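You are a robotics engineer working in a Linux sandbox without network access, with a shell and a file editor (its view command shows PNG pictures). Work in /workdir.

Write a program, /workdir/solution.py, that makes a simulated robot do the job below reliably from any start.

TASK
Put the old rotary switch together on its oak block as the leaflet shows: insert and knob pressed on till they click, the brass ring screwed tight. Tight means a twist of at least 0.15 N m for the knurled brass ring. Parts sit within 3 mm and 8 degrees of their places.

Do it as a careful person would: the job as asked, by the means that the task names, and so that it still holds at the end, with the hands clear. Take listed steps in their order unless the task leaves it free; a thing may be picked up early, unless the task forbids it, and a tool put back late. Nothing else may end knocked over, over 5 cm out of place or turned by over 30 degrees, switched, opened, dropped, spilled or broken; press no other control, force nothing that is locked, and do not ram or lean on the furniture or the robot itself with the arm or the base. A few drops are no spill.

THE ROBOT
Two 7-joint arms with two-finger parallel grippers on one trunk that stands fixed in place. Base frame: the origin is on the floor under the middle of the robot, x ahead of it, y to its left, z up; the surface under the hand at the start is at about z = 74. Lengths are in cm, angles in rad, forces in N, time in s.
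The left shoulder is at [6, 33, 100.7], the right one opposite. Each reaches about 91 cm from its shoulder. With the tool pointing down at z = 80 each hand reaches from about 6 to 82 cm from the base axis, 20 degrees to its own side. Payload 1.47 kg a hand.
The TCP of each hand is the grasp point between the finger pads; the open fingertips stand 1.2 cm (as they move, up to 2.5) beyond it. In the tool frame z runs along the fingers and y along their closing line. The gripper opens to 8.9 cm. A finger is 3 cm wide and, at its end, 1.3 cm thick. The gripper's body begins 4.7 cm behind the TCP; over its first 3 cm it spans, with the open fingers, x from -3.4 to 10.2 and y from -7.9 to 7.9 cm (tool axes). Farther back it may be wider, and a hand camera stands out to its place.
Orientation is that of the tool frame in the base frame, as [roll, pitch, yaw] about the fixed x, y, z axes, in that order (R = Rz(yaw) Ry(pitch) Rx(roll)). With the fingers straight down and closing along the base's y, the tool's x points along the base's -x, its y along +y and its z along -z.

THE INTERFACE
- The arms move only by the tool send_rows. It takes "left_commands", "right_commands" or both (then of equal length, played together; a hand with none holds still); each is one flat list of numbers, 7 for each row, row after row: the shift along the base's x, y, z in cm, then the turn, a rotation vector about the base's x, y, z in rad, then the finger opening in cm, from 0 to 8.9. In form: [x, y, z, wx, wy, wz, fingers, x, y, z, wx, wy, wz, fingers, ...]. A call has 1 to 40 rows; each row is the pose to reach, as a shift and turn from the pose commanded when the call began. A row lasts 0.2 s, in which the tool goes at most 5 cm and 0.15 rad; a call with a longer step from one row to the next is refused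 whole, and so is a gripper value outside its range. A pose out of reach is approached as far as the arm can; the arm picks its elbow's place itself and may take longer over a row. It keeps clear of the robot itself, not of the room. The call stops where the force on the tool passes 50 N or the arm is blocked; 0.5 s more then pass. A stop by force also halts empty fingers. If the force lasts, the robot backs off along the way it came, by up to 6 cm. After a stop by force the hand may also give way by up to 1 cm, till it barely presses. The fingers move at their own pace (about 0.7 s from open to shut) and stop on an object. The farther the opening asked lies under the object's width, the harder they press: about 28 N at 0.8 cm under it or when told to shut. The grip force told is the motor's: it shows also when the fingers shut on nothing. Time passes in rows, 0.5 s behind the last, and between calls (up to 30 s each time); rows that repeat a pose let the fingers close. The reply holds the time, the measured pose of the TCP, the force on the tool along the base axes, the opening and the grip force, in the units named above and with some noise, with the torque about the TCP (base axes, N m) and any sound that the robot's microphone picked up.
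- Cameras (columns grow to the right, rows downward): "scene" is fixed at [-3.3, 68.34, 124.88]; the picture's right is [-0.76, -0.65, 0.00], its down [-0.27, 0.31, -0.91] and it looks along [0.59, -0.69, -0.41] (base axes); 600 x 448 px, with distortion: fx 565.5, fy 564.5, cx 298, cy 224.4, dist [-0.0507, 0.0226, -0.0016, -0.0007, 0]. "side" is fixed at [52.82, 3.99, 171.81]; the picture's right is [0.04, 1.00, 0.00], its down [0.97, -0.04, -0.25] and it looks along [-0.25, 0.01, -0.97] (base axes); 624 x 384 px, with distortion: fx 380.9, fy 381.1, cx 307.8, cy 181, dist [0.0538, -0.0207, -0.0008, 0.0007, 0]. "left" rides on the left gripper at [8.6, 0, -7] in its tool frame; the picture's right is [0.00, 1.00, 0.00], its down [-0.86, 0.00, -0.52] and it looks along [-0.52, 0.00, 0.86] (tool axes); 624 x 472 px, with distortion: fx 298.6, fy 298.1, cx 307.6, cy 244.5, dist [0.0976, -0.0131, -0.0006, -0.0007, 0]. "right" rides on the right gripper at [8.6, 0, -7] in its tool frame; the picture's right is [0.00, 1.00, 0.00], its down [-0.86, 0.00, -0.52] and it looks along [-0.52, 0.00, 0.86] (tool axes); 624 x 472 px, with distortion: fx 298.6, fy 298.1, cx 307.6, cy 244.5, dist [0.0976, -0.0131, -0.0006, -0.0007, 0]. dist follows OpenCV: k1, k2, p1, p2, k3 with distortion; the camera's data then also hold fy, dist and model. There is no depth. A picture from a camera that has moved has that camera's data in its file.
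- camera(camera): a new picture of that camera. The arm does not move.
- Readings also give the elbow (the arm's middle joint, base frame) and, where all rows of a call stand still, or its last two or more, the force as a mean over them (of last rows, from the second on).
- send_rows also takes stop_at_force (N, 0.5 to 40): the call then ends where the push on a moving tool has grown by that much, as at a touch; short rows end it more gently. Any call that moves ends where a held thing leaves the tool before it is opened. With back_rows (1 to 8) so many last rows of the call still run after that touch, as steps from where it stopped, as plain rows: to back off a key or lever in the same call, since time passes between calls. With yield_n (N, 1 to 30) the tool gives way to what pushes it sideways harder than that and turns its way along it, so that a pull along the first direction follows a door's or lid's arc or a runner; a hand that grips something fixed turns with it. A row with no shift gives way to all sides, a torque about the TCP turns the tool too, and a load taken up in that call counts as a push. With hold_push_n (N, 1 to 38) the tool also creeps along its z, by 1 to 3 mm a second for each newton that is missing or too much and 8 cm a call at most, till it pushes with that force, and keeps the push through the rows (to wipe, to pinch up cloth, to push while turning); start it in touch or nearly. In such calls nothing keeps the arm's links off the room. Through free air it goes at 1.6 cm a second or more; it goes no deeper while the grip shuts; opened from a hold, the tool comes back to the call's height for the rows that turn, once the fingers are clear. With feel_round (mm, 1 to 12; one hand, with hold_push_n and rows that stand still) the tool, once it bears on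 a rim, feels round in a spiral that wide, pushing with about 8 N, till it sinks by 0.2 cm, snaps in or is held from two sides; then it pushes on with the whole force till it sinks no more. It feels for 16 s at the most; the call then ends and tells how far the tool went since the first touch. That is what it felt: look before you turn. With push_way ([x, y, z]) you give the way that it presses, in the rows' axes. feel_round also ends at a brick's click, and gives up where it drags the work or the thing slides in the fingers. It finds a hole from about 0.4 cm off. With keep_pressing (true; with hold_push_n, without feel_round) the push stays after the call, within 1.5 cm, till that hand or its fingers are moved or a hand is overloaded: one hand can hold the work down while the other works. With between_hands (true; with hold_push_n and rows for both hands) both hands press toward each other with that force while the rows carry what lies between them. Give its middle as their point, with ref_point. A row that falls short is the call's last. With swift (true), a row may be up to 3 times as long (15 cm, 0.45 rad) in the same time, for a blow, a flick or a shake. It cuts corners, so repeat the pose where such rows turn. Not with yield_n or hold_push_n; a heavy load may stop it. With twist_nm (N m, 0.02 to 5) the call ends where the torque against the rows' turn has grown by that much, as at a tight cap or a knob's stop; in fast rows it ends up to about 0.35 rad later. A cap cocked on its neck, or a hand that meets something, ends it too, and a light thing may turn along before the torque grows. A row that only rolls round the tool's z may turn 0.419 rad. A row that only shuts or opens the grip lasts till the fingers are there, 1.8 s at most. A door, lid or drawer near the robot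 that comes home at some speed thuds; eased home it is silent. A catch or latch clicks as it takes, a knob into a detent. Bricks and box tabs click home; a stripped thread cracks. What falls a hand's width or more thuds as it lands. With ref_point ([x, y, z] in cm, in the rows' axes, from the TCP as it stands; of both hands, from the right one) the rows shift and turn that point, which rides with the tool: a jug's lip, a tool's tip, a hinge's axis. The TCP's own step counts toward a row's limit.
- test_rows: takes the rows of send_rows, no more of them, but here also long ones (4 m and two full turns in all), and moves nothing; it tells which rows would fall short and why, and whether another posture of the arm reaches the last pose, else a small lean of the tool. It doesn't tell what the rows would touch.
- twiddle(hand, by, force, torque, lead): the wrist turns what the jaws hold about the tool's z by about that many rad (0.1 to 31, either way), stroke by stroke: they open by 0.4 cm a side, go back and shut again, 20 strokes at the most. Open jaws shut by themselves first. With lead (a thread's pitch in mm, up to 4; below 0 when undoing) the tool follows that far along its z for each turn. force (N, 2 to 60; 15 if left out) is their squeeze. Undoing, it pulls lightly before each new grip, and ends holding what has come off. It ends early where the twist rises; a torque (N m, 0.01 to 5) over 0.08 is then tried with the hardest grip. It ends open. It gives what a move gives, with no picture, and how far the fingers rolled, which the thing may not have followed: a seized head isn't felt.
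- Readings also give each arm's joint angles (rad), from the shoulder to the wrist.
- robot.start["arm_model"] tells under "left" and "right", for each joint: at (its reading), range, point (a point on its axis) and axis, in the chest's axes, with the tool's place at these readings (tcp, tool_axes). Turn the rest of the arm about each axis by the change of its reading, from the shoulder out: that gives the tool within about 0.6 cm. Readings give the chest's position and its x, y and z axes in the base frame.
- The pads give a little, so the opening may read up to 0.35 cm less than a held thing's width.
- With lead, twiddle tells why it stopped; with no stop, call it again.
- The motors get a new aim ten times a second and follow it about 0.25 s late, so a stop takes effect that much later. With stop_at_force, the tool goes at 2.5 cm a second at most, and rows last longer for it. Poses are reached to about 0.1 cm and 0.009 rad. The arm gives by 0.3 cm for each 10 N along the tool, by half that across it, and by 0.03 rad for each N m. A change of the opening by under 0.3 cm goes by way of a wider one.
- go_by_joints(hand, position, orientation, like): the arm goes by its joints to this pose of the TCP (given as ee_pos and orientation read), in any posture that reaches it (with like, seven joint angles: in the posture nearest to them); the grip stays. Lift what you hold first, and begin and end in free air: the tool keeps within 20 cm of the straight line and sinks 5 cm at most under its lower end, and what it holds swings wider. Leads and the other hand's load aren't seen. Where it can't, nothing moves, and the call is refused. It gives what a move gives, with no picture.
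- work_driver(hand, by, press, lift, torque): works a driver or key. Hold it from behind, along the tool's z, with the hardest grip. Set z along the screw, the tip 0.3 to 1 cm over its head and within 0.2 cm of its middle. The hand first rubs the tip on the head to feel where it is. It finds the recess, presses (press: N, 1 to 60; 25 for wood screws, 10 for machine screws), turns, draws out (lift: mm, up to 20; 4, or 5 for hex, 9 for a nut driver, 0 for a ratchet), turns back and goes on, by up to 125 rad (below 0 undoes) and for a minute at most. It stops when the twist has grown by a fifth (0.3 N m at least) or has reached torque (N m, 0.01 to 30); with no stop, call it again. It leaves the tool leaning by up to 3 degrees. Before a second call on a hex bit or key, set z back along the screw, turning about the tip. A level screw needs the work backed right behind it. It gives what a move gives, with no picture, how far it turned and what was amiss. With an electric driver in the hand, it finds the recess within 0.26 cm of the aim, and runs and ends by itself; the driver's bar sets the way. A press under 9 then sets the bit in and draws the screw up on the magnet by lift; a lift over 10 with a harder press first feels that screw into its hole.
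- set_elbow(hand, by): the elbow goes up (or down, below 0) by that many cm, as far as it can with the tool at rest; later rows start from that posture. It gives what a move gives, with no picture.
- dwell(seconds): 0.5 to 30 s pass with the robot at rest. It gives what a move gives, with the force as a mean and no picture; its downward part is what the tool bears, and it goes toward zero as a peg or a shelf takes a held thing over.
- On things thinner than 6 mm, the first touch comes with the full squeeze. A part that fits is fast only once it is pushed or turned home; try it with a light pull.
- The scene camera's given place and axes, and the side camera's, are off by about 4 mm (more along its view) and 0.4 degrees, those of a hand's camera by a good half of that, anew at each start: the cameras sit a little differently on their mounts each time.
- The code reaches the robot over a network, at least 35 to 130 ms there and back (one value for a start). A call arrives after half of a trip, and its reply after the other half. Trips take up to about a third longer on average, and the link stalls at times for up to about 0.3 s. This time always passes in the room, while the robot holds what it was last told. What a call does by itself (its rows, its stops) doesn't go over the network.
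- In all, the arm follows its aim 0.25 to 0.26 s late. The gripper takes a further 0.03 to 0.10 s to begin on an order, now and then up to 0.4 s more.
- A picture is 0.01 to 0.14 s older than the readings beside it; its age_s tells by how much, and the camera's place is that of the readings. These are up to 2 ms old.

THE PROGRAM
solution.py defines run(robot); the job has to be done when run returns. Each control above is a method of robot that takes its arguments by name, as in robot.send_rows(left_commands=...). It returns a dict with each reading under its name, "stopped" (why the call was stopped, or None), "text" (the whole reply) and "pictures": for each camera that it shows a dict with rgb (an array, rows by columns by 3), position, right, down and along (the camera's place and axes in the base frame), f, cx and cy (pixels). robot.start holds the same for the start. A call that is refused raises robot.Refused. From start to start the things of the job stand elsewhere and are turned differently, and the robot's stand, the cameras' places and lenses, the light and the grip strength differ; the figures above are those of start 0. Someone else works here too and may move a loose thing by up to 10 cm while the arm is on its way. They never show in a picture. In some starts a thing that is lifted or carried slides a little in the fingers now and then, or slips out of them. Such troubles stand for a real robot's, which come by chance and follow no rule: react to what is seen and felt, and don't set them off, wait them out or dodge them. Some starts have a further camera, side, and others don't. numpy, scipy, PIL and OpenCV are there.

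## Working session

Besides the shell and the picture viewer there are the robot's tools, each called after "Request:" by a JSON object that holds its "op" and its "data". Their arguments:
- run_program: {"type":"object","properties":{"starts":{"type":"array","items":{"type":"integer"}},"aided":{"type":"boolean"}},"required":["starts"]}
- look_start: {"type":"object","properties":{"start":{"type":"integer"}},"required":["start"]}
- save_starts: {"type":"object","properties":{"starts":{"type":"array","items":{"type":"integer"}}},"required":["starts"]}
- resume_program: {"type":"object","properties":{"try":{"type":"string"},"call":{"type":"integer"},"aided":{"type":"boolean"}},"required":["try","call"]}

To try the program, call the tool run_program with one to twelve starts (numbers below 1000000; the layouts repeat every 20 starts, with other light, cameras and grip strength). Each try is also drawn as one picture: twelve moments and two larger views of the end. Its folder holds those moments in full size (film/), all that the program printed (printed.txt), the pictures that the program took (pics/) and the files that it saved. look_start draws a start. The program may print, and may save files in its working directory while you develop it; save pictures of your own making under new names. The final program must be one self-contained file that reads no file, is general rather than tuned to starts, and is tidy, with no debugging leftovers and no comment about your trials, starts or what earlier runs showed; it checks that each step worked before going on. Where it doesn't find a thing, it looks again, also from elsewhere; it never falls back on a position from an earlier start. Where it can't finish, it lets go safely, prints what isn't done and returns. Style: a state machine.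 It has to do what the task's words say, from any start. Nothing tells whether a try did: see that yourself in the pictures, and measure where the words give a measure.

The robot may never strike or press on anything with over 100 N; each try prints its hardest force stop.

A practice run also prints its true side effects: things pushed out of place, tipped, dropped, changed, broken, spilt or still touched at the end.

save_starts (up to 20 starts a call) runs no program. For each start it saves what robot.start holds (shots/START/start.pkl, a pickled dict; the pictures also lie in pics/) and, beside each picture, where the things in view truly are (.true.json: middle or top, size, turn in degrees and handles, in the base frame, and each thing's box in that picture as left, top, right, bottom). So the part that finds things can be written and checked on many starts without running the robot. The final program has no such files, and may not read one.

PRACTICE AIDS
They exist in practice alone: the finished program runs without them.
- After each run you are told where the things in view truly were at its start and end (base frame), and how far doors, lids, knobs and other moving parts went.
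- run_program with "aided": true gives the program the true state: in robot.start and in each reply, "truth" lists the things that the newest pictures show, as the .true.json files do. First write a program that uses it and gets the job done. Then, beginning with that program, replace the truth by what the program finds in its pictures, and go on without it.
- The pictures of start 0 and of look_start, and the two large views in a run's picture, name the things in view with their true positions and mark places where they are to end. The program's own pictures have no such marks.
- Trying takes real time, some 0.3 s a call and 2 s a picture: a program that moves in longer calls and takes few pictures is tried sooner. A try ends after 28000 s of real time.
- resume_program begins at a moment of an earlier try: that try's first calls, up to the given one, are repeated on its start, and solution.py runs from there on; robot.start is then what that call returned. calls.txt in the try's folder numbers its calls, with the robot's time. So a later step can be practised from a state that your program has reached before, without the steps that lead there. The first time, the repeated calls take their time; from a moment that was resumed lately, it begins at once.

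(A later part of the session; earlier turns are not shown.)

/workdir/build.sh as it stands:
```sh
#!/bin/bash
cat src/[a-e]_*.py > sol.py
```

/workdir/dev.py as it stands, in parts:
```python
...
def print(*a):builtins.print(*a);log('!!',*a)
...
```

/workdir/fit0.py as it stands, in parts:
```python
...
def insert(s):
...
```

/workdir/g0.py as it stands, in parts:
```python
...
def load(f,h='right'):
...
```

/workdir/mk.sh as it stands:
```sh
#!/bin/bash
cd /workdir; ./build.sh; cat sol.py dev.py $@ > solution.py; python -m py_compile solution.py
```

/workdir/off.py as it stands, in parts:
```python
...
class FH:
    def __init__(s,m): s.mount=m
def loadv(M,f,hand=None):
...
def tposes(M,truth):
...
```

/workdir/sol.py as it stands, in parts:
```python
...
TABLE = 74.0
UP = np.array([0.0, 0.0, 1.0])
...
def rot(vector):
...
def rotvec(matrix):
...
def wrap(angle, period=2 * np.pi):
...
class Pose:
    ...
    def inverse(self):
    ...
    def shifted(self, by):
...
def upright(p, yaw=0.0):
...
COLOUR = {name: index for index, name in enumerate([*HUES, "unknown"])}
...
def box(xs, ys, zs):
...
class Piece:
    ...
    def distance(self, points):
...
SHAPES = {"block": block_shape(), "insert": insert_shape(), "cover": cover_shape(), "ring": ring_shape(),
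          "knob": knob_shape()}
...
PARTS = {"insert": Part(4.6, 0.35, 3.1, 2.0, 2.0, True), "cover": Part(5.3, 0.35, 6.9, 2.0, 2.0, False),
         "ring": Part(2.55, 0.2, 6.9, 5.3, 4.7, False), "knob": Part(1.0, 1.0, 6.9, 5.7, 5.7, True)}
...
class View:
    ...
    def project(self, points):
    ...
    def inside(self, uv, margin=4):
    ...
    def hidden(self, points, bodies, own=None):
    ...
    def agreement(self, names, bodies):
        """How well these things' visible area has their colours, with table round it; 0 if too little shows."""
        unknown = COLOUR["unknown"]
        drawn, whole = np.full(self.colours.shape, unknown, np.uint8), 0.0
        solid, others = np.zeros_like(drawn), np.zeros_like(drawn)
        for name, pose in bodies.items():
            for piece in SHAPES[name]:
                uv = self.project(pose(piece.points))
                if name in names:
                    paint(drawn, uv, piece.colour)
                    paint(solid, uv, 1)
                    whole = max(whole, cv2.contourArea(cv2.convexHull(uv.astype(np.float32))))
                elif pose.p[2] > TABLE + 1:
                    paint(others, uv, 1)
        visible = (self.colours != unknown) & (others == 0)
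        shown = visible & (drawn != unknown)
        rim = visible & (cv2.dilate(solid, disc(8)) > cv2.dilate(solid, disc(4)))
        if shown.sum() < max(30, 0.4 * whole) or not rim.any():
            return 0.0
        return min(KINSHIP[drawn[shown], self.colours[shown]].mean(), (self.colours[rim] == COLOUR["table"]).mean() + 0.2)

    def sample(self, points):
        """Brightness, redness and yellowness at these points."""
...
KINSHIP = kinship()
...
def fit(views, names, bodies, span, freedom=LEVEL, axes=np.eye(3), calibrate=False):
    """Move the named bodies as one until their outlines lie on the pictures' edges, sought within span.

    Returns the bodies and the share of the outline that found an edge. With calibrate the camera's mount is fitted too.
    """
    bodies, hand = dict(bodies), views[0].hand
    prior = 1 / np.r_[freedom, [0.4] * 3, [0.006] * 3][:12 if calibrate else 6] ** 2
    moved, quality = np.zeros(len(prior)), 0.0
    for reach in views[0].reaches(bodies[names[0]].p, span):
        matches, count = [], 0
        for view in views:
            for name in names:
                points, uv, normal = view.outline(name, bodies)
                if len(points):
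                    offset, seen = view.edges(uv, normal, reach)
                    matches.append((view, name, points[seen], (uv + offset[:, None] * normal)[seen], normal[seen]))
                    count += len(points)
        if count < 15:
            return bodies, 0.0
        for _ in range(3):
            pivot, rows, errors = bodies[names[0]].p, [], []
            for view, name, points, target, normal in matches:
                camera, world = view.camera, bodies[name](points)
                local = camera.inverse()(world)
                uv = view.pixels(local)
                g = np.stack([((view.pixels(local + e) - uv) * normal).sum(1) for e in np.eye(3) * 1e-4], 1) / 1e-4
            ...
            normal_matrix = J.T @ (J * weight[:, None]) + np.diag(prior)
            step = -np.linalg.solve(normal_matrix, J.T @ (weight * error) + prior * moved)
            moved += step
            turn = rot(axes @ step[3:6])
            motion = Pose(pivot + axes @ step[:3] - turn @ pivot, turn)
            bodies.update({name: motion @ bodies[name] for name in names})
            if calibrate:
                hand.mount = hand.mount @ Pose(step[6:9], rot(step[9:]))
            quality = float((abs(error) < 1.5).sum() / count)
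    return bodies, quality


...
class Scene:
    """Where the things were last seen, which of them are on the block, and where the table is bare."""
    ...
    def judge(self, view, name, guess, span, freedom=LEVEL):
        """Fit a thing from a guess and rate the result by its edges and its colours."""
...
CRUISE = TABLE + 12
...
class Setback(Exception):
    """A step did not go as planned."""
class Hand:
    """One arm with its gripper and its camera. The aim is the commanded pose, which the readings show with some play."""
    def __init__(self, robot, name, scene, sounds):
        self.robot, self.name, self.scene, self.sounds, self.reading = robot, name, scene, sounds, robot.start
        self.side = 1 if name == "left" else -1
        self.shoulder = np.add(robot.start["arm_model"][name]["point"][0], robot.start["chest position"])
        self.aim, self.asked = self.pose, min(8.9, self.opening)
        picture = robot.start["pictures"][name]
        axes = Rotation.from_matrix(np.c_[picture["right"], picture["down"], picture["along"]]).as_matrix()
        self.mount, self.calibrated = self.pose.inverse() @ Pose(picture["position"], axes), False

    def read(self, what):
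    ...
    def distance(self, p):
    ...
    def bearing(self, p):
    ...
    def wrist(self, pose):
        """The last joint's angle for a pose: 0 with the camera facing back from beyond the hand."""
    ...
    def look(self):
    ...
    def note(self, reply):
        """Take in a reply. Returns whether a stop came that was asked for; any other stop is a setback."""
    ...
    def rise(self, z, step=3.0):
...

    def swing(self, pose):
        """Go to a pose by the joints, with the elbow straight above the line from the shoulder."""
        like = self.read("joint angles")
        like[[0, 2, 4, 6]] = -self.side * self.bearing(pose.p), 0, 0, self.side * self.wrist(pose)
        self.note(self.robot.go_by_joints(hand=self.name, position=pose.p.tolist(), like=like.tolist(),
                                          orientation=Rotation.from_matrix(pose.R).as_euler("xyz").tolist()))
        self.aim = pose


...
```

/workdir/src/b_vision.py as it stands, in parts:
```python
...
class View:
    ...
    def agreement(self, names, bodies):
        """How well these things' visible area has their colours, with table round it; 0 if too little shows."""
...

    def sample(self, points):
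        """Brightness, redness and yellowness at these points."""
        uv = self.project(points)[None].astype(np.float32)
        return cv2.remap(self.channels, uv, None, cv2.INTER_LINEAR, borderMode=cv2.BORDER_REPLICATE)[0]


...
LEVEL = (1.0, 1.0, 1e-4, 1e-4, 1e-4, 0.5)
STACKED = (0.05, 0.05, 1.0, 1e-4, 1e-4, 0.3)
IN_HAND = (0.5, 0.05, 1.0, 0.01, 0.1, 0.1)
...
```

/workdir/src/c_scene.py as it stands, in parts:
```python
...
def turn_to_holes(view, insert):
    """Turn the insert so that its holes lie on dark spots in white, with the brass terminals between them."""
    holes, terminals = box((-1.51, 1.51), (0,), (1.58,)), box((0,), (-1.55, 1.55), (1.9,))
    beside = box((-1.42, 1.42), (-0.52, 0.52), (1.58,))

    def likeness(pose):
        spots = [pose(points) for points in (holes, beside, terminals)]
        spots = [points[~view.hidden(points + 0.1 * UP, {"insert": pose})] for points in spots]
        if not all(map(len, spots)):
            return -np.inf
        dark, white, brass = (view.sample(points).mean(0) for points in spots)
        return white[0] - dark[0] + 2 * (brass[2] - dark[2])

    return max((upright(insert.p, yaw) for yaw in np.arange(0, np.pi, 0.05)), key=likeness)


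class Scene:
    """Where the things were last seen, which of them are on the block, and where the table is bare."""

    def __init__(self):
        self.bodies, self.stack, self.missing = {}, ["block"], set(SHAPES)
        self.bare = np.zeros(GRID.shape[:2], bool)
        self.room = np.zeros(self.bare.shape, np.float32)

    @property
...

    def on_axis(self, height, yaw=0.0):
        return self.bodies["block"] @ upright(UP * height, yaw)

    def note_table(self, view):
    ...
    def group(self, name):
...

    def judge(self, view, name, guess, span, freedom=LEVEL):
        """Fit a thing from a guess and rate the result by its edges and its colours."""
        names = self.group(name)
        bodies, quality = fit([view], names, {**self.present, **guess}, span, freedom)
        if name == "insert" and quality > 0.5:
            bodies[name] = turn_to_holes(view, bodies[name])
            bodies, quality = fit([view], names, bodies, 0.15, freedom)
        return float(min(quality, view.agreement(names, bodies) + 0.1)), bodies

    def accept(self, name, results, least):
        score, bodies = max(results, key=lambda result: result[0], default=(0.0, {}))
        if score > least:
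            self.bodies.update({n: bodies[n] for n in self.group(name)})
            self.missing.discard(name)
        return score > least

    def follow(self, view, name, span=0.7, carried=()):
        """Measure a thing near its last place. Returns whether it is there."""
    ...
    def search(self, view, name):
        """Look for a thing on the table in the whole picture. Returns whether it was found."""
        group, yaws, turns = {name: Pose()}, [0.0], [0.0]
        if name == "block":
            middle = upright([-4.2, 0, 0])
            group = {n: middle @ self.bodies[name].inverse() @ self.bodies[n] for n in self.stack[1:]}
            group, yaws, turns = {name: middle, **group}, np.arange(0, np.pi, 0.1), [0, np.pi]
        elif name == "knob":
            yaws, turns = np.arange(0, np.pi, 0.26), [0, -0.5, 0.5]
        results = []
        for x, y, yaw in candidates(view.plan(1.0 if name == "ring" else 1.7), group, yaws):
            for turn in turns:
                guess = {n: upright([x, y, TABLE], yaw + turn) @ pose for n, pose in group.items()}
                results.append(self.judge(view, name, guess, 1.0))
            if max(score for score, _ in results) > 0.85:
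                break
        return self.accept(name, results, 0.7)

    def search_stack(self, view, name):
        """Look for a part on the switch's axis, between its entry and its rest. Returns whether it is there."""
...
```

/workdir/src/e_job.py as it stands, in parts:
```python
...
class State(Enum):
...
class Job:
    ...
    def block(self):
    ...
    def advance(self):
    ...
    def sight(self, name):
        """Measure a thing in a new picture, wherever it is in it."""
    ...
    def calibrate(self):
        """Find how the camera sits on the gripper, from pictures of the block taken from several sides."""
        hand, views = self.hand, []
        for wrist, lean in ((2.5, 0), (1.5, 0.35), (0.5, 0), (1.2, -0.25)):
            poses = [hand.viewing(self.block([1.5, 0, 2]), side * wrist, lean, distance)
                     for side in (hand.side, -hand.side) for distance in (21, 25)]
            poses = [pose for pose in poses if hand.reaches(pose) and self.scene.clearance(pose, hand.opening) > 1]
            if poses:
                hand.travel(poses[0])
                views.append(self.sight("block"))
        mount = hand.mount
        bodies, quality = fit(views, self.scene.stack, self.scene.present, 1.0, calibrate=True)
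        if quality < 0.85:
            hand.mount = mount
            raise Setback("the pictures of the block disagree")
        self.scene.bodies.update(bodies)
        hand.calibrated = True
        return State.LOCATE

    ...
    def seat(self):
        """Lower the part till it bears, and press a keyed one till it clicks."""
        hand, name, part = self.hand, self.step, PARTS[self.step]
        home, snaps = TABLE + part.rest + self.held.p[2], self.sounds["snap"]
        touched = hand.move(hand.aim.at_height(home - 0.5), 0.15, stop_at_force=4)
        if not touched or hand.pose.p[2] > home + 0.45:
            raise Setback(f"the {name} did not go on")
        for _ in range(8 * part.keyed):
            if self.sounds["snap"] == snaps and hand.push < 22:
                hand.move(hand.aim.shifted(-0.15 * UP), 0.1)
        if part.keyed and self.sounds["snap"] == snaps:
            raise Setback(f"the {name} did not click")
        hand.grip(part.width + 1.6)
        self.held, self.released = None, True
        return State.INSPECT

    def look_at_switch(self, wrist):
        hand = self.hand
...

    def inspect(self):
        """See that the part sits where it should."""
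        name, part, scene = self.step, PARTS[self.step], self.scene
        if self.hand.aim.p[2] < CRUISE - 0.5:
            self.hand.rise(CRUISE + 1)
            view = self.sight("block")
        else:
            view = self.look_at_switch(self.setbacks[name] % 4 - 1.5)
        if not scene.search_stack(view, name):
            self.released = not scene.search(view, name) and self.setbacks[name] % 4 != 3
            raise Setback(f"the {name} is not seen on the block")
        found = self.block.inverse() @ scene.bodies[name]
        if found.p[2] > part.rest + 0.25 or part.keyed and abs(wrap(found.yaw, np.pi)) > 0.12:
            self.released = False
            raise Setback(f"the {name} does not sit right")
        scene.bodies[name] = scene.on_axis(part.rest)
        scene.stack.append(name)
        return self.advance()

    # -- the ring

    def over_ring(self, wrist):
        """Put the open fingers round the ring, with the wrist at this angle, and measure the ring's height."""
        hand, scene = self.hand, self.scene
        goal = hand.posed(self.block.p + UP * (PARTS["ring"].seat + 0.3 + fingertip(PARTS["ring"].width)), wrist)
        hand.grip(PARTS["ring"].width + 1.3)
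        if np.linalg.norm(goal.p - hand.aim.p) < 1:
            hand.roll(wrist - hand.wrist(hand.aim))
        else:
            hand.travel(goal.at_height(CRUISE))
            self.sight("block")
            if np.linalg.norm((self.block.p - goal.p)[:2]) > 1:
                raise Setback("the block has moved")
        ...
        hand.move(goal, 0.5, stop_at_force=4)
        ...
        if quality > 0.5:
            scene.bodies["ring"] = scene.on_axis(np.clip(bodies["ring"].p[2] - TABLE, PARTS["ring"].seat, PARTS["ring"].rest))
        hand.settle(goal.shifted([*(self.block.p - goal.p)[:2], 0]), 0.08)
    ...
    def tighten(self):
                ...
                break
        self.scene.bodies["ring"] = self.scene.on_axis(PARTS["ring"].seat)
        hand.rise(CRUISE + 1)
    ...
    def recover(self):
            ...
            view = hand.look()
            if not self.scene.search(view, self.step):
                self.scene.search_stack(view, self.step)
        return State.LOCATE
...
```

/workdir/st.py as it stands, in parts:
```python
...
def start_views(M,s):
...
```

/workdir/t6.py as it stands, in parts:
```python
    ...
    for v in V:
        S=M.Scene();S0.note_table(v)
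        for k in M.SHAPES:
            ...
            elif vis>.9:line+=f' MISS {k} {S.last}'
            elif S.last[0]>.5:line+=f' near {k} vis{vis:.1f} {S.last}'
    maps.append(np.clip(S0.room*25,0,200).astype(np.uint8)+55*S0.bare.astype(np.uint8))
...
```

Request:
{"op": "run_program", "data": {"starts": [1], "aided": true}}

```text
start 1: the program ran to its end; ended at 1064 s after 580 calls; force stops 0; side effects: none; picture: runs/017_start1/film.png
truly, at the start (base frame, cm): oak switch block middle [42.5, -4.0, 75.5], turned -29.0 degrees; round switch cover middle [41.9, -17.8, 75.3], turned -92.0 degrees; porcelain switch insert middle [38.7, 8.3, 76.4], turned -94.0 degrees; knurled brass ring middle [30.0, 0.0, 74.4], turned 71.0 degrees; cream wing knob middle [30.9, -14.9, 75.2], turned 178.0 degrees; switch leaflet middle [68.9, 8.2, 87.3], turned -94.0 degrees
truly, at the end (base frame, cm): oak switch block middle [42.5, -3.9, 75.5], turned -29.0 degrees; round switch cover middle [41.9, -17.8, 75.3], turned -92.0 degrees; porcelain switch insert middle [38.7, -1.9, 78.5], turned -29.0 degrees; knurled brass ring middle [30.0, 0.0, 74.4], turned 71.0 degrees; cream wing knob middle [30.9, -14.9, 75.2], turned 178.0 degrees; two-hole fuse cover middle [35.0, 56.0, 75.8], turned -8.0 degrees; porcelain fuse cap middle [49.0, 59.0, 75.6], turned 90.0 degrees
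insert, inspect: the insert is not seen on the block
insert, inspect: the insert is not seen on the block
insert, inspect: the insert is not seen on the block
insert, inspect: the insert is not seen on the block
insert, grasp: the insert is not in sight
insert, grasp: the insert is not in sight
insert, grasp: the insert is not in sight
insert, grasp: the insert is not in sight
insert, grasp: the insert is not in sight
insert, grasp: the insert is not in sight
insert, grasp: the insert is not in sight
insert, grasp: the insert is not in sight
insert, grasp: the insert is not in sight
insert, grasp: the insert is not in sight
Not done: insert, cover, ring, screw, knob, check
sounds {'heard': 1, 'snap': 1} real 990 sim 1064.4 pics 137
```

```bash
cd /workdir && python sl.py 017_start1 '== SURVEY' 'the insert is not seen' L,b | cut -c1-190
```

```text
== SURVEY insert clicks 0 turned 0.00
SEE search block True [0.75,0.72,0.49] <[39.08,-1.83,74] -28.6> err=[0.34,0.08,-0]/0
SEE search cover True [0.73,0.44,0.11] <[42.18,-17.45,74] -12.2> err=[0.28,0.35,0]/80
SEE search insert True [0.95] <[39,8.18,74] 86.0> err=[0.3,-0.12,-0]/-0
SEE search knob False [0.61,0.6,0.58]
SEE search ring False [0,0]
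SEE search knob True [0.98,0.98,0.61] <[30.76,-14.75,74] -1.9> err=[-0.14,0.15,-0]/0
SEE search ring True [0.86] <[29.82,-0.05,74] 4.0> err=[-0.18,-0.05,0]/-67
[7] l swing<travel [38.78,19.67,103.62] y58 F[-0.4,1.2,-0.8] Tz0.03 o8.87 E[-1,36,130] j-1.7 b-29 insert=[38.7,8.3,74]/-94/0
[9] l swing<travel [32.35,29.36,104.28] y122 F[0,0.4,0] Tz0.02 o8.87 E[-10,35,126] j-0.9 b-29 insert=[38.7,8.3,74]/-94/0
[11] l swing<travel [25.97,39.01,104.94] y-163 F[-0.4,0.8,0] Tz-0.01 o8.87 E[-14,27,122] j0.0 b-29 insert=[38.7,8.3,74]/-94/0
[13] r swing<travel [31.92,-32.82,105.78] y-95 F[0.7,-0.9,-0.1] Tz-0.01 o8.89 E[-11,-33,125] j-1.5 b-29 insert=[38.7,8.3,74]/-94/0
[16] r swing<travel [26.01,-39.02,104.98] y163 F[0,0.4,1.2] Tz0.01 o8.89 E[-14,-27,122] j-0.0 b-29 insert=[38.7,8.3,74]/-94/0
== LOCATE insert clicks 0 turned 0.00
== CALIBRATE insert clicks 0 turned 0.00
[18] r swing<travel [29.52,-30.44,100.48] y151 F[0.1,-0.6,0.5] Tz-0.01 o8.89 E[-13,-32,124] j0.5 b-29 insert=[38.7,8.3,74]/-94/0
[19] r swing<travel [33.06,-21.89,96.04] y132 F[0.8,0.8,0.6] Tz0.02 o8.89 E[-4,-41,127] j1.4 b-29 insert=[38.7,8.3,74]/-94/0
[21] r swing<travel [36.51,-13.3,91.46] y107 F[0.7,0.6,0.4] Tz0.02 o8.89 E[2,-33,130] j1.8 b-29 insert=[38.7,8.3,74]/-94/0
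[22] r swing<travel [40,-4.82,87.01] y78 F[-0.7,0.1,0] Tz0.01 o8.89 E[11,-29,130] j2.5 b-29 insert=[38.7,8.3,74]/-94/0
SEE follow block False [0.5]
SEE search block True [0.9,0.79] <[38.45,-2.01,74] -28.3> err=[-0.29,-0.09,-0]/1
[27] r swing<travel [38.75,-1.63,87.14] y136 F[0.8,0.3,-0.6] Tz-0.04 o8.89 E[10,-26,129] j1.9 b-29 insert=[38.7,8.3,74]/-94/0
SEE follow block True [0.97] <[38.64,-2.22,74] -28.5> err=[-0.1,-0.3,-0]/1
[29] r swing<travel [42.23,-2.41,87.03] y-167 F[0.8,0,0.1] Tz-0.01 o8.89 E[13,-27,129] j0.5 b-29 insert=[38.7,8.3,74]/-94/0
SEE follow block True [0.94] <[38.85,-2.11,74] -28.4> err=[0.11,-0.19,-0]/1
[31] r swing<travel [44.6,-5.1,86.06] y152 F[-0.3,0.6,-0.3] Tz-0.01 o8.89 E[17,-27,128] j0.9 b-29 insert=[38.7,8.3,74]/-94/0
SEE follow block True [0.85] <[38.57,-2.19,74] -28.3> err=[-0.17,-0.27,-0]/1
FIT calibrate block 0.99 <[38.71,-1.89,74] -28.7> [-0.43 0.02 -0.18] 4
== LOCATE insert clicks 0 turned 0.00
== GRASP insert clicks 0 turned 0.00
[33] r grip<grasp [44.55,-5.08,86.09] y153 F[0.2,-0.1,-1.2] Tz-0.02 o6.61 E[17,-27,128] j0.9 b-29 insert=[38.7,8.3,74]/-94/0
[35] r swing<travel [42.71,-0.59,86.78] y-128 F[-0.4,-0.3,-0.8] Tz0.04 o6.61 E[17,-24,127] j-0.2 b-29 insert=[38.7,8.3,74]/-94/0
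[37] r swing<travel [40.88,3.78,87.34] y-48 F[0.3,-0.6,-1] Tz-0.04 o6.61 E[15,-25,128] j-1.3 b-29 insert=[38.7,8.3,74]/-94/0
[40] r swing<travel [39,8.17,88] y31 F[-0.4,0.5,0.4] Tz-0.03 o6.61 E[15,-23,127] j-2.8 b-29 insert=[38.7,8.3,74]/-94/0
SEE follow insert True [0.96] <[38.76,8.32,74] 85.4> err=[0.06,0.02,-0]/-1
[42] r move<grasp [38.8,8.21,83.06] y30 F[-0.5,-0.4,0] Tz0.04 o6.61 E[16,-21,126] j-2.7 b-29 insert=[38.7,8.3,74]/-94/0
[45] r move<grasp [38.78,8.4,76.58] y30 F[0.4,0.6,-0.6] Tz0.02 o6.61 E[18,-19,124] j-2.7 b-29 insert=[38.7,8.3,74]/-94/0 inhand=[0.11,-0.05,2.58]
SEE follow insert True [0.85] <[38.8,8.27,74] 86.4> err=[0.1,-0.03,0]/0
[47] r grip<grasp [38.79,8.38,76.59] y30 F[-0.3,-0.5,0.6] Tz-0.03 o4.59 E[18,-19,124] j-2.7 b-29 insert=[38.7,8.3,74]/-94/0 inhand=[0.11,-0.02,2.59]
FIT measure_held insert 0.91 <[38.72,8.28,74.06] 85.6>
HELD <[0.11,-0.04,2.53] -55.7>
[49] r move<rise [38.71,8.3,78.14] y30 F[-0.5,0.3,-0.3] Tz0.0 o4.59 E[18,-20,125] j-2.7 b-29 insert=[38.7,8.3,75.5]/-94/0 inhand=[0,0.01,2.64]
[51] r move<rise [38.73,8.36,85.94] y30 F[1,0.3,-0.7] Tz0.01 o4.59 E[15,-22,127] j-2.7 b-29 insert=[38.7,8.3,83.4]/-94/0 inhand=[0.05,-0.04,2.54]
== LOCATE insert clicks 0 turned 0.00
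== ALIGN insert clicks 0 turned 0.00
[54] r swing<travel [38.73,4.99,86.04] y-68 F[0.1,0.9,-0.2] Tz0.02 o4.59 E[13,-24,128] j-1.1 b-29 insert=[38.7,5,83.4]/168/0 inhand=[0.01,-0.03,2.64]
[56] r swing<travel [38.67,1.63,85.96] y-166 F[-0.1,-0.5,-0.9] Tz-0.03 o4.59 E[13,-25,129] j0.6 b-29 insert=[38.7,1.7,83.4]/70/0 inhand=[0.04,-0.06,2.56]
[59] r swing<travel [38.66,-1.83,86.01] y96 F[0,1.3,-0.8] Tz-0.01 o4.59 E[11,-28,129] j2.2 b-29 insert=[38.7,-1.9,83.4]/-28/0 inhand=[0.07,-0.03,2.61]
[60] r move<align [38.69,-1.79,82.79] y96 F[0.7,0.6,-0.4] Tz0.0 o4.59 E[13,-26,129] j2.2 b-29 insert=[38.7,-1.8,80.2]/-28/0 inhand=[0.01,-0.01,2.59]
FIT measure_held insert 0.86 <[38.74,-1.87,80.29] 152.0>
FIT measure_held insert 0.72 <[38.69,-1.58,79.69] 147.9>
FIT measure_held insert 0.43 <[38.78,-1.9,79.56] 146.3>
FIT measure_held insert 0.42 <[38.73,-1.79,79.12] 152.4>
HELD <[0.09,-0.04,2.5] -56.2>
SEE follow block True [0.92] <[38.75,-1.89,74] -28.8> err=[0.01,0.03,-0]/0
[62] r move<align [38.72,-1.77,80.08] y95 F[-0.1,-0.1,-0.2] Tz0.0 o4.59 E[14,-25,128] j2.2 b-29 insert=[38.7,-1.8,77.5]/-29/1 inhand=[0.02,0.02,2.58]
FIT measure_held insert 0.84 <[38.77,-1.87,77.59] 151.2>
FIT measure_held insert 0.72 <[38.74,-1.63,77.26] 149.1>
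FIT measure_held insert 0.41 <[38.77,-1.94,76.89] 151.9>
FIT measure_held insert 0.36 <[38.76,-1.83,76.53] 152.5>
HELD <[0.1,-0.04,2.49] -56.3>
SEE follow block True [0.91] <[38.76,-1.89,74] -28.7> err=[0.02,0.02,-0]/0
[64] r move<align [38.73,-1.76,80.07] y95 F[-0.1,0.3,-0.8] Tz0.0 o4.59 E[14,-25,128] j2.2 b-29 insert=[38.7,-1.8,77.5]/-29/1 inhand=[0.03,0.03,2.57]
== SEAT insert clicks 0 turned 0.00
[67] r move<seat [38.71,-1.8,78.63] y95 F[0,-0.6,-0.5] Tz0.0 o4.59 E[15,-24,128] j2.2 b-29 insert=[38.7,-1.8,76]/-29/0 inhand=[-0.01,0.01,2.63] | heard: snap STOP12:force
[68] r grip<seat [38.72,-1.79,78.74] y95 F[0.5,-0.4,-0.1] Tz0.0 o6.15 E[14,-24,128] j2.2 b-29 insert=[38.7,-1.9,76]/-29/0 inhand=[0.1,0.03,2.74]
== INSPECT insert clicks 1 turned 0.00
[70] r move<rise [38.6,-1.87,87.09] y95 F[-0.3,0.2,0.2] Tz0.02 o6.15 E[11,-28,129] j2.2 b-29 insert=[38.7,-1.9,76]/-29/0
SEE follow block True [0.79] <[38.72,-1.83,74] -28.9> err=[-0.02,-0.01,-0]/0
SEE search_stack insert False [0.56,0.56,0.56]
SEE search insert False [0.53,0.34,0.11]
```

```bash
cd /workdir && python - <<'E'
p='src/b_vision.py';s=open(p).read()
s=s.replace('''        matches, count = [], 0
        for view in views:''','''        matches, central = [], []
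        for view in views:''')
s=s.replace('''                    count += len(points)
        if count < 15:''','''                    central += [np.c_[np.linalg.norm(points[:, :2], axis=1) < 2.75, seen]]
        if sum(len(match[2]) for match in matches) < 12:''')
s=s.replace('''            quality = float((abs(error) < 1.5).sum() / count)
    return bodies, quality''','''    central, matched = np.vstack(central).T
    matched[matched] = abs(error) < 1.5
    return bodies, float(min(matched.mean(), matched[central].mean() + 0.2 if central.any() else 0))''')
s=s.replace("moved, quality = np.zeros(len(prior)), 0.0","moved = np.zeros(len(prior))")
s=s.replace('''    Returns the bodies and the share of the outline that found an edge. With calibrate the camera's mount is fitted too.
''','''    Returns the bodies and the share of the outline that found an edge; the share near the axis must keep up with it.
    With calibrate the camera's mount is fitted too.
''')
s=s.replace('''        return min(KINSHIP[drawn[shown], self.colours[shown]].mean(), (self.colours[rim] == COLOUR["table"]).mean() + 0.2)''','''        inner = KINSHIP[drawn[shown], self.colours[shown]].mean()
        if bodies[names[0]].p[2] > TABLE + 1:
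            return inner
        return min(inner, (self.colours[rim] == COLOUR["table"]).mean() + 0.2)''')
s=s.replace('''                elif pose.p[2] > TABLE + 1:''','''                elif pose.p[2] > bodies[names[0]].p[2] + 1:''')
open(p,'w').write(s)
p='src/d_hand.py';s=open(p).read()
old=s[s.index('    def swing(self'):]
new='''    def forward(self, joints):
        """The tool's pose at these joint angles."""
        pose = Pose(self.model["tcp"], np.transpose(self.model["tool_axes"]))
        for point, axis, turn in list(zip(self.model["point"], self.model["axis"], joints - self.model["at"]))[::-1]:
            pose = Pose(point, rot(np.multiply(axis, turn))) @ pose.shifted(-np.array(point))
        return self.chest @ pose

    def swing(self, pose):
        """Go to a pose by the joints, with the upper arm untwisted so that the elbow stays in."""
        def miss(joints):
            reached = self.forward(joints)
            return np.r_[(reached.p - pose.p) / 30, rotvec(reached.R @ pose.R.T), joints[2]]

        guess = self.read("joint angles")
        guess[[0, 2, 4, 6]] = -self.side * self.bearing(pose.p), 0, 0, self.side * self.wrist(pose)
        self.note(self.robot.go_by_joints(hand=self.name, position=pose.p.tolist(),
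                                          orientation=Rotation.from_matrix(pose.R).as_euler("xyz").tolist(),
                                          like=least_squares(miss, guess, method="lm").x.tolist()))
        self.aim = pose
'''
s=s.replace(old,new)
s=s.replace('''        self.shoulder = np.add(robot.start["arm_model"][name]["point"][0], robot.start["chest position"])
''','''        self.model = robot.start["arm_model"][name]
        self.chest = Pose(robot.start["chest position"], np.transpose(robot.start["chest axes"]))
        self.shoulder = self.chest(self.model["point"][0])
''')
open(p,'w').write(s)
E
./build.sh; cat > t8.py <<'E'
import sol as M, st, off, numpy as np, glob, pickle
def trial(v,B,stack,tag):
    out=[]
    for d in(M.Pose(),M.upright([8.4,0,0],np.pi),M.upright([1.5,0,0]),M.upright([-3,0,0]),M.upright([5,0,0])):
        S=M.Scene();S.stack=stack;m=B['block']@d@B['block'].inverse()
        g={n:m@B[n] for n in stack}
        sc,b=S.judge(v,'block',g,.7)
        e=np.linalg.norm(b['block'].p-B['block'].p)
        out.append(sc if (e<.9)==(not out) else -1)
    return out
R=[]
for s in range(20):
    V,B,T=st.start_views(M,s)
    for v in V:
        r=trial(v,B,['block'],s)
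        if r[0]:R.append(r)
R=np.array(R);print(np.round(np.sort(R[:,0]),2));print(np.round(np.sort(R[:,1:].max(1)),2), np.round(np.sort(R[:,0]-R[:,1])[:6],2))
for run in('013_start1','013_start2','012_start0'):
    for f in sorted(glob.glob(f'runs/{run}/v*.pkl')):
        v=off.loadv(M,f);B=off.tposes(M,v.truth)
        if 'block' not in B or 'fetch' in v.d['who']:continue
        stack=['block']+[n for n in('insert','cover','ring','knob') if n in B and np.linalg.norm((B[n].p-B['block'].p)[:2])<.5 and B[n].p[2]<74.1+M.PARTS[n].rest]
        print(f[-8:-4],v.d['who'][:6],len(stack),*np.round(trial(v,B,stack,f),2),end=' | ')
    print()
d=pickle.load(open('shots/3/start.pkl','rb'))
class R:start=d
for h in('left','right'):
    H=M.Hand(R,h,None,None);print(H.forward(H.read('joint angles')).p-H.pose.p,np.round(H.forward(H.read('joint angles')).R-H.pose.R,3).max())
E
python t8.py
```

```text
[0.1  0.44 0.77 0.79 0.82 0.85 0.85 0.85 0.86 0.87 0.9  0.9  0.91 0.91
 0.92 0.93 0.94 0.94 0.95 0.95 0.95 0.95 0.95 0.95 0.95 0.96 0.96 0.97
 0.97 0.97 0.97 0.97 0.97 0.98 0.99]
[0.51 0.6  0.61 0.61 0.63 0.64 0.66 0.68 0.68 0.68 0.68 0.7  0.7  0.72
 0.74 0.74 0.74 0.75 0.75 0.78 0.78 0.79 0.79 0.8  0.8  0.8  0.81 0.81
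 0.82 0.83 0.83 0.83 0.83 0.83 0.83] [-0.17  0.03  0.06  0.09  0.1   0.1 ]
v000 use<ru 1 0.57 0.54 0.34 0.29 0.32 | v001 use<ru 1 0.59 0.51 0.51 0.31 0.32 | v002 use<ru 1 0.59 0.52 0.35 0.29 0.26 | v003 use<ru 1 0.53 0.52 0.36 0.35 0.35 | v007 place< 1 0.86 0.77 0.53 0.55 0.56 | v008 place< 1 0.46 0.64 0.3 0.55 0.51 | v009 place< 2 0.9 0.5 0.58 0.35 0.38 | v010 use<ru 2 0.87 0.46 0.53 0.36 0.34 | v011 use<ru 2 0.93 0.55 0.59 0.39 0.38 | v012 use<ru 2 0.91 0.43 0.57 0.5 0.4 | v013 use<ru 2 0.75 0.4 0.63 0.5 0.35 | v017 place< 2 0.65 0.23 0.37 0.33 0.28 | v018 place< 2 0.53 0.25 0.3 0.34 0.27 | v019 place< 3 0.94 0.38 0.5 0.34 0.45 | v023 place< 3 0.87 0.35 0.48 0.31 0.41 | v024 place< 3 0.84 0.4 0.49 0.24 0.38 | v025 place< 4 0.95 0.42 0.52 0.42 0.41 | v026 screw< 4 0.96 0.3 0.45 0.32 0.44 | v027 screw< 4 0.96 0.38 0.44 0.33 0.43 | v028 screw< 4 0.96 0.31 0.43 0.35 0.42 | v029 screw< 4 0.94 0.36 0.41 0.33 0.36 | v033 place< 4 0.91 0.42 0.49 0.35 0.44 | v034 place< 4 0.82 0.37 0.47 0.31 0.1 | v035 place< 5 0.93 0.53 0.61 0.44 0.44 | 
v000 use<ru 1 0.79 0.57 0.34 0.47 0.43 | v001 use<ru 1 0.92 0.66 0.42 0.51 0.48 | v002 use<ru 1 0.89 0.72 0.41 0.61 0.58 | v003 use<ru 1 0.86 0.81 0.45 0.54 0.46 | v007 place< 1 0.78 0.78 0.41 0.43 0.43 | v008 place< 1 0.45 0.74 0.52 0.41 0.45 | v009 place< 2 0.9 0.51 0.54 0.47 0.45 | v010 use<ru 2 0.55 0.39 0.39 0.29 0.36 | v011 use<ru 2 0.63 0.47 0.4 0.29 0.41 | v012 use<ru 2 0.49 0.45 0.37 0.36 0.25 | v013 use<ru 2 0.54 0.43 0.35 0.26 0.24 | v017 place< 2 0.8 0.45 0.47 0.37 0.34 | v018 place< 2 0.62 0.39 0.36 0.37 0.32 | v019 place< 3 0.93 0.42 0.39 0.36 0.31 | v023 run<<m 3 0.9 0.34 0.36 0.38 0.33 | v027 place< 3 0.9 0.36 0.34 0.29 0.35 | v028 place< 3 0.81 0.4 0.37 0.31 0.34 | v029 place< 4 0.94 0.48 0.48 0.39 0.41 | v030 screw< 4 0.93 0.43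 0.45 0.36 0.1 | v031 screw< 4 0.92 0.43 0.57 0.35 0.1 | v032 screw< 4 0.92 0.43 0.53 0.36 0.1 | v033 screw< 4 0.89 0.46 0.55 0.38 0.1 | v037 place< 4 0.84 0.24 0.48 0.34 0.42 | v038 place< 4 0.78 0.48 0.46 0.35 0.1 | v039 place< 5 0.92 0.48 0.57 0.42 0.44 | 
v000 use<ru 1 0.56 0.54 0.36 0.33 0.26 | v001 use<ru 1 0.59 0.7 0.41 0.41 0.48 | v002 use<ru 1 0.51 0.53 0.38 0.3 0.34 | v003 use<ru 1 0.76 0.75 -1.0 0.46 0.56 | v007 place< 1 0.7 0.63 0.45 0.41 0.62 | v008 place< 1 0.43 0.67 0.43 0.57 0.53 | v009 place< 2 0.93 0.54 0.61 0.38 0.44 | v013 place< 2 0.78 0.42 0.35 0.34 0.33 | v014 place< 2 0.58 0.42 0.3 0.31 0.38 | v015 place< 3 0.93 0.44 0.38 0.3 0.31 | v019 place< 3 0.93 0.44 0.45 0.31 0.31 | v020 place< 3 0.91 0.38 0.43 0.39 0.32 | v021 place< 4 0.94 0.48 0.51 0.4 0.41 | v022 screw< 4 0.95 0.39 0.48 0.34 0.42 | v023 use<ru 2 0.67 0.6 0.42 0.38 0.33 | v024 use<ru 2 0.83 0.71 0.64 0.4 0.45 | v025 use<ru 2 0.76 0.53 0.42 0.43 0.45 | v026 use<ru 2 0.71 0.52 0.37 0.34 0.38 | 
[ 0.0418414  -0.00186593  0.01057019] 0.001
[-0.02873013  0.01845713 -0.02572179] 0.001
```

```bash
cd /workdir && cat > t9.py <<'E'
import sol as M, st, off, numpy as np, glob, pickle
def dark(v,b,B):
    h=b(M.box((-.2,0,.2),(-.2,0,.2),(2.0,)));w=b(M.box((-1,0,1),(-1.6,1.6),(2.0,)))
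    h=h[~v.hidden(h+[0,0,.02],B)&v.inside(v.project(h))];w=w[~v.hidden(w+[0,0,.02],B)&v.inside(v.project(w))]
    if not len(h) or not len(w):return np.nan
    return np.median(v.sample(h)[:,0])/np.median(v.sample(w)[:,0])
def trial(v,B,extra={}):
    out=[]
    for d in(M.Pose(),M.upright([8.4,0,0],np.pi),M.upright([1.5,0,0]),M.upright([-3,0,0]),M.upright([5,0,0])):
        b,q=M.fit([v],['block'],{'block':B['block']@d,**extra},.7)
        out.append(dark(v,b['block'],b))
    return out
R=[]
for s in range(20):
    V,B,T=st.start_views(M,s)
    for v in V:R.append(trial(v,B))
R=np.array(R);print(np.round(np.sort(R[:,0]),2));print(np.round(np.sort(R[:,1]),2));print(np.round(np.sort(np.nanmin(R[:,2:],1)),2))
for run in('013_start1','013_start2','012_start0','013_start4'):
    for f in sorted(glob.glob(f'runs/{run}/v*.pkl')):
        v=off.loadv(M,f);B=off.tposes(M,v.truth)
        if 'block' not in B or 'fetch' in v.d['who'] or 'insert' in B and abs(B['insert'].p[2]-76)<.1:continue
        ex={'insert':B['insert']} if 'insert' in B else {}
        print(f[-8:-4],v.d['who'][:6],*np.round(trial(v,B,ex),2),'J',round(M.Scene().judge(v,'block',{'block':B['block'],**ex},.7)[0],2),end=' | ')
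    print()
E
python t9.py 2>&1 | grep -v Warn
```

```text
  R=np.array(R);print(np.round(np.sort(R[:,0]),2));print(np.round(np.sort(R[:,1]),2));print(np.round(np.sort(np.nanmin(R[:,2:],1)),2))
[0.05 0.05 0.06 0.06 0.06 0.06 0.06 0.06 0.06 0.07 0.07 0.08 0.08 0.08
 0.08 0.09 0.09 0.1  0.1  0.1  0.1  0.11 0.13 0.14 0.15 0.16 0.16 0.17
 0.17 0.18 0.21 0.23 0.24 0.91  nan  nan  nan  nan  nan  nan]
[0.61 0.69 0.85 0.96 0.96 1.   1.18 1.22 1.23 1.25 1.26 1.27 1.28 1.33
 1.35 1.35 1.36 1.39 1.39 1.41 1.42 1.42 1.44 1.45 1.46 1.48 1.53 1.58
 1.59 1.65 1.68 1.79 1.83 1.84 2.07  nan  nan  nan  nan  nan]
[0.41 0.48 0.49 0.55 0.55 0.56 0.57 0.58 0.59 0.59 0.59 0.6  0.6  0.6
 0.61 0.62 0.62 0.63 0.63 0.64 0.65 0.65 0.65 0.65 0.66 0.66 0.67 0.67
 0.69 0.69 0.7  0.7  0.71 0.72 0.88 1.35  nan  nan  nan  nan]
v000 use<ru 0.14 1.25 0.67 0.86 1.36 J 0.57 | v001 use<ru 0.06 1.18 0.7 0.84 1.31 J 0.59 | v002 use<ru 0.06 1.05 0.58 0.84 1.03 J 0.59 | v003 use<ru 0.07 0.59 0.78 0.77 0.81 J 0.53 | v007 place< 0.06 0.99 0.65 0.91 1.22 J 0.92 | v008 place< nan 0.92 nan nan 0.92 J 0.0 | 
v000 use<ru 0.12 2.03 0.63 0.83 0.97 J 0.79 | v001 use<ru 0.04 1.6 0.65 0.87 0.86 J 0.92 | v002 use<ru 0.05 0.66 0.47 0.79 0.59 J 0.89 | v003 use<ru 0.06 1.57 0.65 0.95 0.49 J 0.86 | v007 place< 0.05 nan nan 0.78 nan J 0.96 | v008 place< nan 0.63 nan 0.84 nan J 0.95 | 
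v000 use<ru 0.08 1.54 0.56 0.8 1.69 J 0.56 | v001 use<ru 0.05 1.42 0.72 0.94 1.3 J 0.59 | v002 use<ru 0.09 1.14 0.8 0.92 0.81 J 0.51 | v003 use<ru 0.29 1.47 0.16 0.97 1.72 J 0.76 | v007 place< 0.07 1.46 0.61 1.48 1.58 J 0.95 | v008 place< nan 1.49 nan nan 1.62 J 0.0 | 
v000 use<ru 0.19 1.25 0.65 0.78 1.41 J 0.56 | v001 use<ru 0.06 1.35 0.68 0.82 1.31 J 0.77 | v002 use<ru 0.15 1.06 0.63 0.86 1.32 J 0.56 | v003 use<ru 0.26 1.49 0.65 0.83 0.97 J 0.53 | v007 run<<m 0.22 nan 0.58 0.85 nan J 0.93 | v011 run<<m 0.21 nan nan 0.82 nan J 1.0 | v015 run<<m 0.84 0.48 0.77 nan 0.59 J 0.79 | v019 place< 0.16 nan 0.61 0.8 0.73 J 0.81 | v020 place< 0.14 nan 0.75 0.8 0.64 J 0.73 | v021 place< 0.87 1.54 0.98 0.71 0.79 J 0.41 | v025 run<<m nan nan nan nan nan J 0.0 | v029 place< 0.83 1.27 0.98 0.68 0.58 J 0.37 | v030 place< 0.81 1.42 0.84 0.7 nan J 0.35 | v031 place< 0.7 1.61 1.91 0.69 0.76 J 0.73 | v032 screw< 0.59 nan 0.66 0.69 0.55 J 0.63 | v033 screw< 0.77 1.64 1.84 0.99 0.85 J 0.5 | v034 screw< 0.62 1.7 1.78 0.95 0.63 J 0.33 | v035 screw< 0.82 1.66 0.22 0.78 0.79 J 0.6 | v039 place< 1.08 nan 0.07 0.99 2.7 J 0.46 | v040 place< 0.82 nan 0.09 0.99 nan J 0.51 | v041 place< 4.45 1.47 4.26 0.96 2.13 J 0.49 | 
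```

```bash
cd /workdir && python - <<'E'
p='src/b_vision.py';s=open(p).read()
s=s.replace("matched[central].mean() + 0.2 if central.any() else 0))","matched[central].mean() + 0.25 if central.sum() > 30 else 1))")
s=s.replace('''    def sample(self, points):
        """Brightness, redness and yellowness at these points."""
        uv = self.project(points)[None].astype(np.float32)
        return cv2.remap(self.channels, uv, None, cv2.INTER_LINEAR, borderMode=cv2.BORDER_REPLICATE)[0]
''','''    def sample(self, points, bodies):
        """The mean brightness, redness and yellowness at those of the points that show; not a number if none does."""
        uv = self.project(points)
        uv = uv[self.inside(uv) & ~self.hidden(points + 0.1 * UP, bodies)]
        if not len(uv):
            return np.full(3, np.nan)
        return cv2.remap(self.channels, uv[None].astype(np.float32), None, cv2.INTER_LINEAR)[0].mean(0)
''')
s=s.replace('''STACKED = (0.05''','''ROUGHLY_LEVEL = (1.0, 1.0, 0.2, 1e-4, 1e-4, 0.5)
STACKED = (0.05''')
open(p,'w').write(s)
p='src/c_scene.py';s=open(p).read()
old=s[s.index("        spots = [pose(points) for"):s.index("    return max((upright(insert.p")]
new='''        dark, white, brass = (view.sample(pose(points), {"insert": pose}) for points in (holes, beside, terminals))
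        return np.nan_to_num(white[0] - dark[0] + 2 * (brass[2] - dark[2]), nan=-np.inf)

'''
s=s.replace(old,new)
s=s.replace('''class Scene:''','''def lacks_hole(view, bodies):
    """Whether the place of the bare block's dark hole shows plain wood, as when the block is seen wrong way round."""
    hole_, wood = (view.sample(bodies["block"](points), bodies)[0]
                   for points in (box((-0.15, 0.15), (-0.15, 0.15), (2,)), box((-1, 0, 1), (-1.6, 1.6), (2,))))
    return hole_ > 0.4 * wood


class Scene:''')
old=s[s.index("    def judge(self"):s.index("    def accept(self")]
new='''    def judge(self, view, name, guess, span, freedom=None):
        """Fit a thing from a guess and rate the result by its edges and its colours."""
        names = self.group(name)
        rough = name == "block" and not view.hand.calibrated
        freedom = freedom or (ROUGHLY_LEVEL if rough else LEVEL)
        bodies, quality = fit([view], names, {**self.present, **guess}, span, freedom)
        if name == "insert" and quality > 0.5:
            bodies[name] = turn_to_holes(view, bodies[name])
            bodies, quality = fit([view], names, bodies, 0.15, freedom)
        if names == ["block"] and lacks_hole(view, bodies):
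            quality /= 2
        score = float(min(quality, view.agreement(names, bodies) + 0.1))
        sunk = UP * (TABLE - bodies[name].p[2]) * rough
        return score, {n: bodies[n].shifted(sunk) for n in names}

'''
s=s.replace(old,new)
s=s.replace("self.bodies.update({n: bodies[n] for n in self.group(name)})","self.bodies.update(bodies)")
s=s.replace('''        return self.accept(name, results, 0.7)
''','''        return self.accept(name, [result for result in results if not self.inside_block(name, result[1][name])], 0.7)

    def inside_block(self, name, pose):
        if name == "block" or "block" in self.missing:
            return False
        return SHAPES["block"][0].distance(self.bodies["block"].inverse()([pose.p + UP]))[0] < 0.5
''')
open(p,'w').write(s)
p='src/e_job.py';s=open(p).read()
s=s.replace('''                views.append(self.sight("block"))
''','''                views.append(hand.look())
                self.scene.follow(views[-1], "block") or self.scene.search(views[-1], "block")
''')
s=s.replace('''            hand.mount = mount
''','''            hand.mount = mount
            self.scene.missing.add("block")
''')
s=s.replace('''            if not self.scene.search(view, self.step):
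                self.scene.search_stack(view, self.step)''','''            self.scene.search_stack(view, self.step) or self.scene.search(view, self.step)''')
open(p,'w').write(s)
E
sed -i 's/def __init__(s,m): s.mount=m/def __init__(s,m): s.mount=m;s.calibrated=False/' off.py
sed -i "s/S=M.Scene();S0/S=M.Scene();S0/" t6.py
python - <<'E'
s=open('/workdir/t6.py').read()
s=s.replace("import sol as M, st","import sol as M, st\na0=M.Scene.accept\ndef acc(S,n,r,l):\n    S.last=sorted((round(x,2) for x,_ in r),reverse=True)[:3]+[0];return a0(S,n,r,l)\nM.Scene.accept=acc\nimport st").replace("S.last[0]>.5","S.last[0]>.62")
open('/workdir/t6.py','w').write(s)
E
./mk.sh; python t6.py
```

```text
5  near block vis0.1 [0.67, 0.47, 0.27, 0]
7  BAD insert e0.3 y17 vis1.0 [0.94, 0] near knob vis0.0 [0.63, 0.6, 0.59, 0]
12  MISS knob [0.57, 0.56, 0.56, 0]
14  BAD knob e0.0 y17 vis1.0 [0.72, 0.69, 0.47, 0]
19  near knob vis0.0 [0.66, 0.6, 0.56, 0]
0.768825044631958
block 35 [[0.0, 0.24, 0.58], [0.03, 0.15, 0.51], [0.83, 0.96, 0.99]]
cover 30 [[0.02, 0.28, 0.61], [0.0, 0.0, 0.0], [0.86, 0.9, 0.99]]
ring 30 [[0.04, 0.23, 0.63], [0.0, 0.0, 0.0], [0.71, 0.85, 1.0]]
insert 30 [[0.09, 0.27, 0.97], [0.03, 0.42, 17.29], [0.81, 0.94, 0.96]]
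knob 30 [[0.02, 0.22, 0.64], [0.01, 0.63, 16.51], [0.72, 0.98, 1.0]]
```

Request:
{"op": "run_program", "data": {"starts": [1], "aided": true}}

```text
start 1: the program ran to its end; ended at 1320 s after 604 calls; force stops 0; side effects: none; picture: runs/018_start1/film.png
truly, at the start (base frame, cm): oak switch block middle [42.5, -4.0, 75.5], turned -29.0 degrees; round switch cover middle [41.9, -17.8, 75.3], turned -92.0 degrees; porcelain switch insert middle [38.7, 8.3, 76.4], turned -94.0 degrees; knurled brass ring middle [30.0, 0.0, 74.4], turned 71.0 degrees; cream wing knob middle [30.9, -14.9, 75.2], turned 178.0 degrees; switch leaflet middle [68.9, 8.2, 87.3], turned -94.0 degrees
truly, at the end (base frame, cm): oak switch block middle [42.5, -3.9, 75.5], turned -29.0 degrees; round switch cover middle [41.9, -17.8, 75.3], turned -92.0 degrees; porcelain switch insert middle [38.7, -1.8, 78.5], turned -29.0 degrees; knurled brass ring middle [30.0, 0.0, 74.4], turned 71.0 degrees; cream wing knob middle [30.9, -14.9, 75.2], turned 178.0 degrees; two-hole fuse cover middle [35.0, 56.0, 75.8], turned -8.0 degrees; porcelain fuse cap middle [49.0, 59.0, 75.6], turned 90.0 degrees
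insert, inspect: the block is not in sight
insert, inspect: the block is not in sight
insert, inspect: the block is not in sight
insert, inspect: the block is not in sight
insert, inspect: the block is not in sight
insert, inspect: the block is not in sight
insert, locate: the block is nowhere to be seen
insert, inspect: the block is not in sight
insert, inspect: the block is not in sight
insert, locate: the block is nowhere to be seen
Not done: insert, cover, ring, screw, knob, check
sounds {'heard': 1, 'snap': 1} real 1309 sim 1319.9 pics 136
```

```bash
cd /workdir && python - <<'E'
p='src/e_job.py';s=open(p).read()
s=s.replace('''        self.held, self.released = None, True
        return State.INSPECT
''','''        self.held, self.released = None, True
        self.scene.put_on(name, part.rest)
        return State.INSPECT
''')
old=s[s.index("    def inspect(self"):s.index("    # -- the ring")]
new='''    def inspect(self):
        """See that the part sits where it should; if not, it is loose again."""
        name, part, scene = self.step, PARTS[self.step], self.scene
        if self.hand.aim.p[2] < CRUISE - 0.5:
            self.hand.rise(CRUISE + 1)
            view = self.sight("block")
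        else:
            view = self.look_at_switch(self.setbacks[name] % 4 - 1.5)
        seen = scene.search_stack(view, name)
        found = self.block.inverse() @ scene.bodies[name]
        if seen and found.p[2] < part.rest + 0.25 and not (part.keyed and abs(wrap(found.yaw, np.pi)) > 0.12):
            scene.put_on(name, part.rest)
            return self.advance()
        if seen or scene.search(view, name):
            self.released = False
            scene.stack.remove(name)
        raise Setback(f"the {name} is not seen in its place")

'''
s=s.replace(old,new)
s=s.replace('''scene.bodies["ring"] = scene.on_axis(np.clip(bodies["ring"].p[2] - TABLE, PARTS["ring"].seat, PARTS["ring"].rest))''','''scene.put_on("ring", np.clip(bodies["ring"].p[2] - TABLE, PARTS["ring"].seat, PARTS["ring"].rest))''')
s=s.replace('''self.scene.bodies["ring"] = self.scene.on_axis(PARTS["ring"].seat)''','''self.scene.put_on("ring", PARTS["ring"].seat)''')
open(p,'w').write(s)
p='src/c_scene.py';s=open(p).read()
s=s.replace('''    def on_axis(self, height, yaw=0.0):
        return self.bodies["block"] @ upright(UP * height, yaw)
''','''    def on_axis(self, height):
        return self.bodies["block"].shifted(UP * height)

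    def put_on(self, name, height):
        self.bodies[name] = self.on_axis(height)
        self.missing.discard(name)
        self.stack += [name] * (name not in self.stack)
''')
open(p,'w').write(s)
s=open('dev.py').read()
s+='''TRIES=5
'''
open('dev.py','w').write(s)
E
./mk.sh
```

```text
(no output)
```

Request:
{"op": "run_program", "data": {"starts": [1], "aided": true}}

```text
start 1: the program ran to its end; ended at 404 s after 251 calls; force stops 0; side effects: none; picture: runs/019_start1/film.png
truly, at the start (base frame, cm): oak switch block middle [42.5, -4.0, 75.5], turned -29.0 degrees; round switch cover middle [41.9, -17.8, 75.3], turned -92.0 degrees; porcelain switch insert middle [38.7, 8.3, 76.4], turned -94.0 degrees; knurled brass ring middle [30.0, 0.0, 74.4], turned 71.0 degrees; cream wing knob middle [30.9, -14.9, 75.2], turned 178.0 degrees; switch leaflet middle [68.9, 8.2, 87.3], turned -94.0 degrees
truly, at the end (base frame, cm): oak switch block middle [42.8, -1.9, 75.5], turned -2.0 degrees; round switch cover middle [38.5, -1.8, 77.4], turned -43.0 degrees; porcelain switch insert middle [38.5, -1.8, 78.5], turned -2.0 degrees; knurled brass ring middle [38.5, -1.8, 79.2], turned 153.0 degrees; cream wing knob middle [38.5, -1.8, 81.0], turned 177.0 degrees; two-hole fuse cover middle [35.0, 56.0, 75.8], turned -8.0 degrees; porcelain fuse cap middle [49.0, 59.0, 75.6], turned 90.0 degrees
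screw, tighten: the ring is not between the fingers
The switch is put together.
sounds {'heard': 2, 'snap': 2} real 476 sim 403.8 pics 48
```

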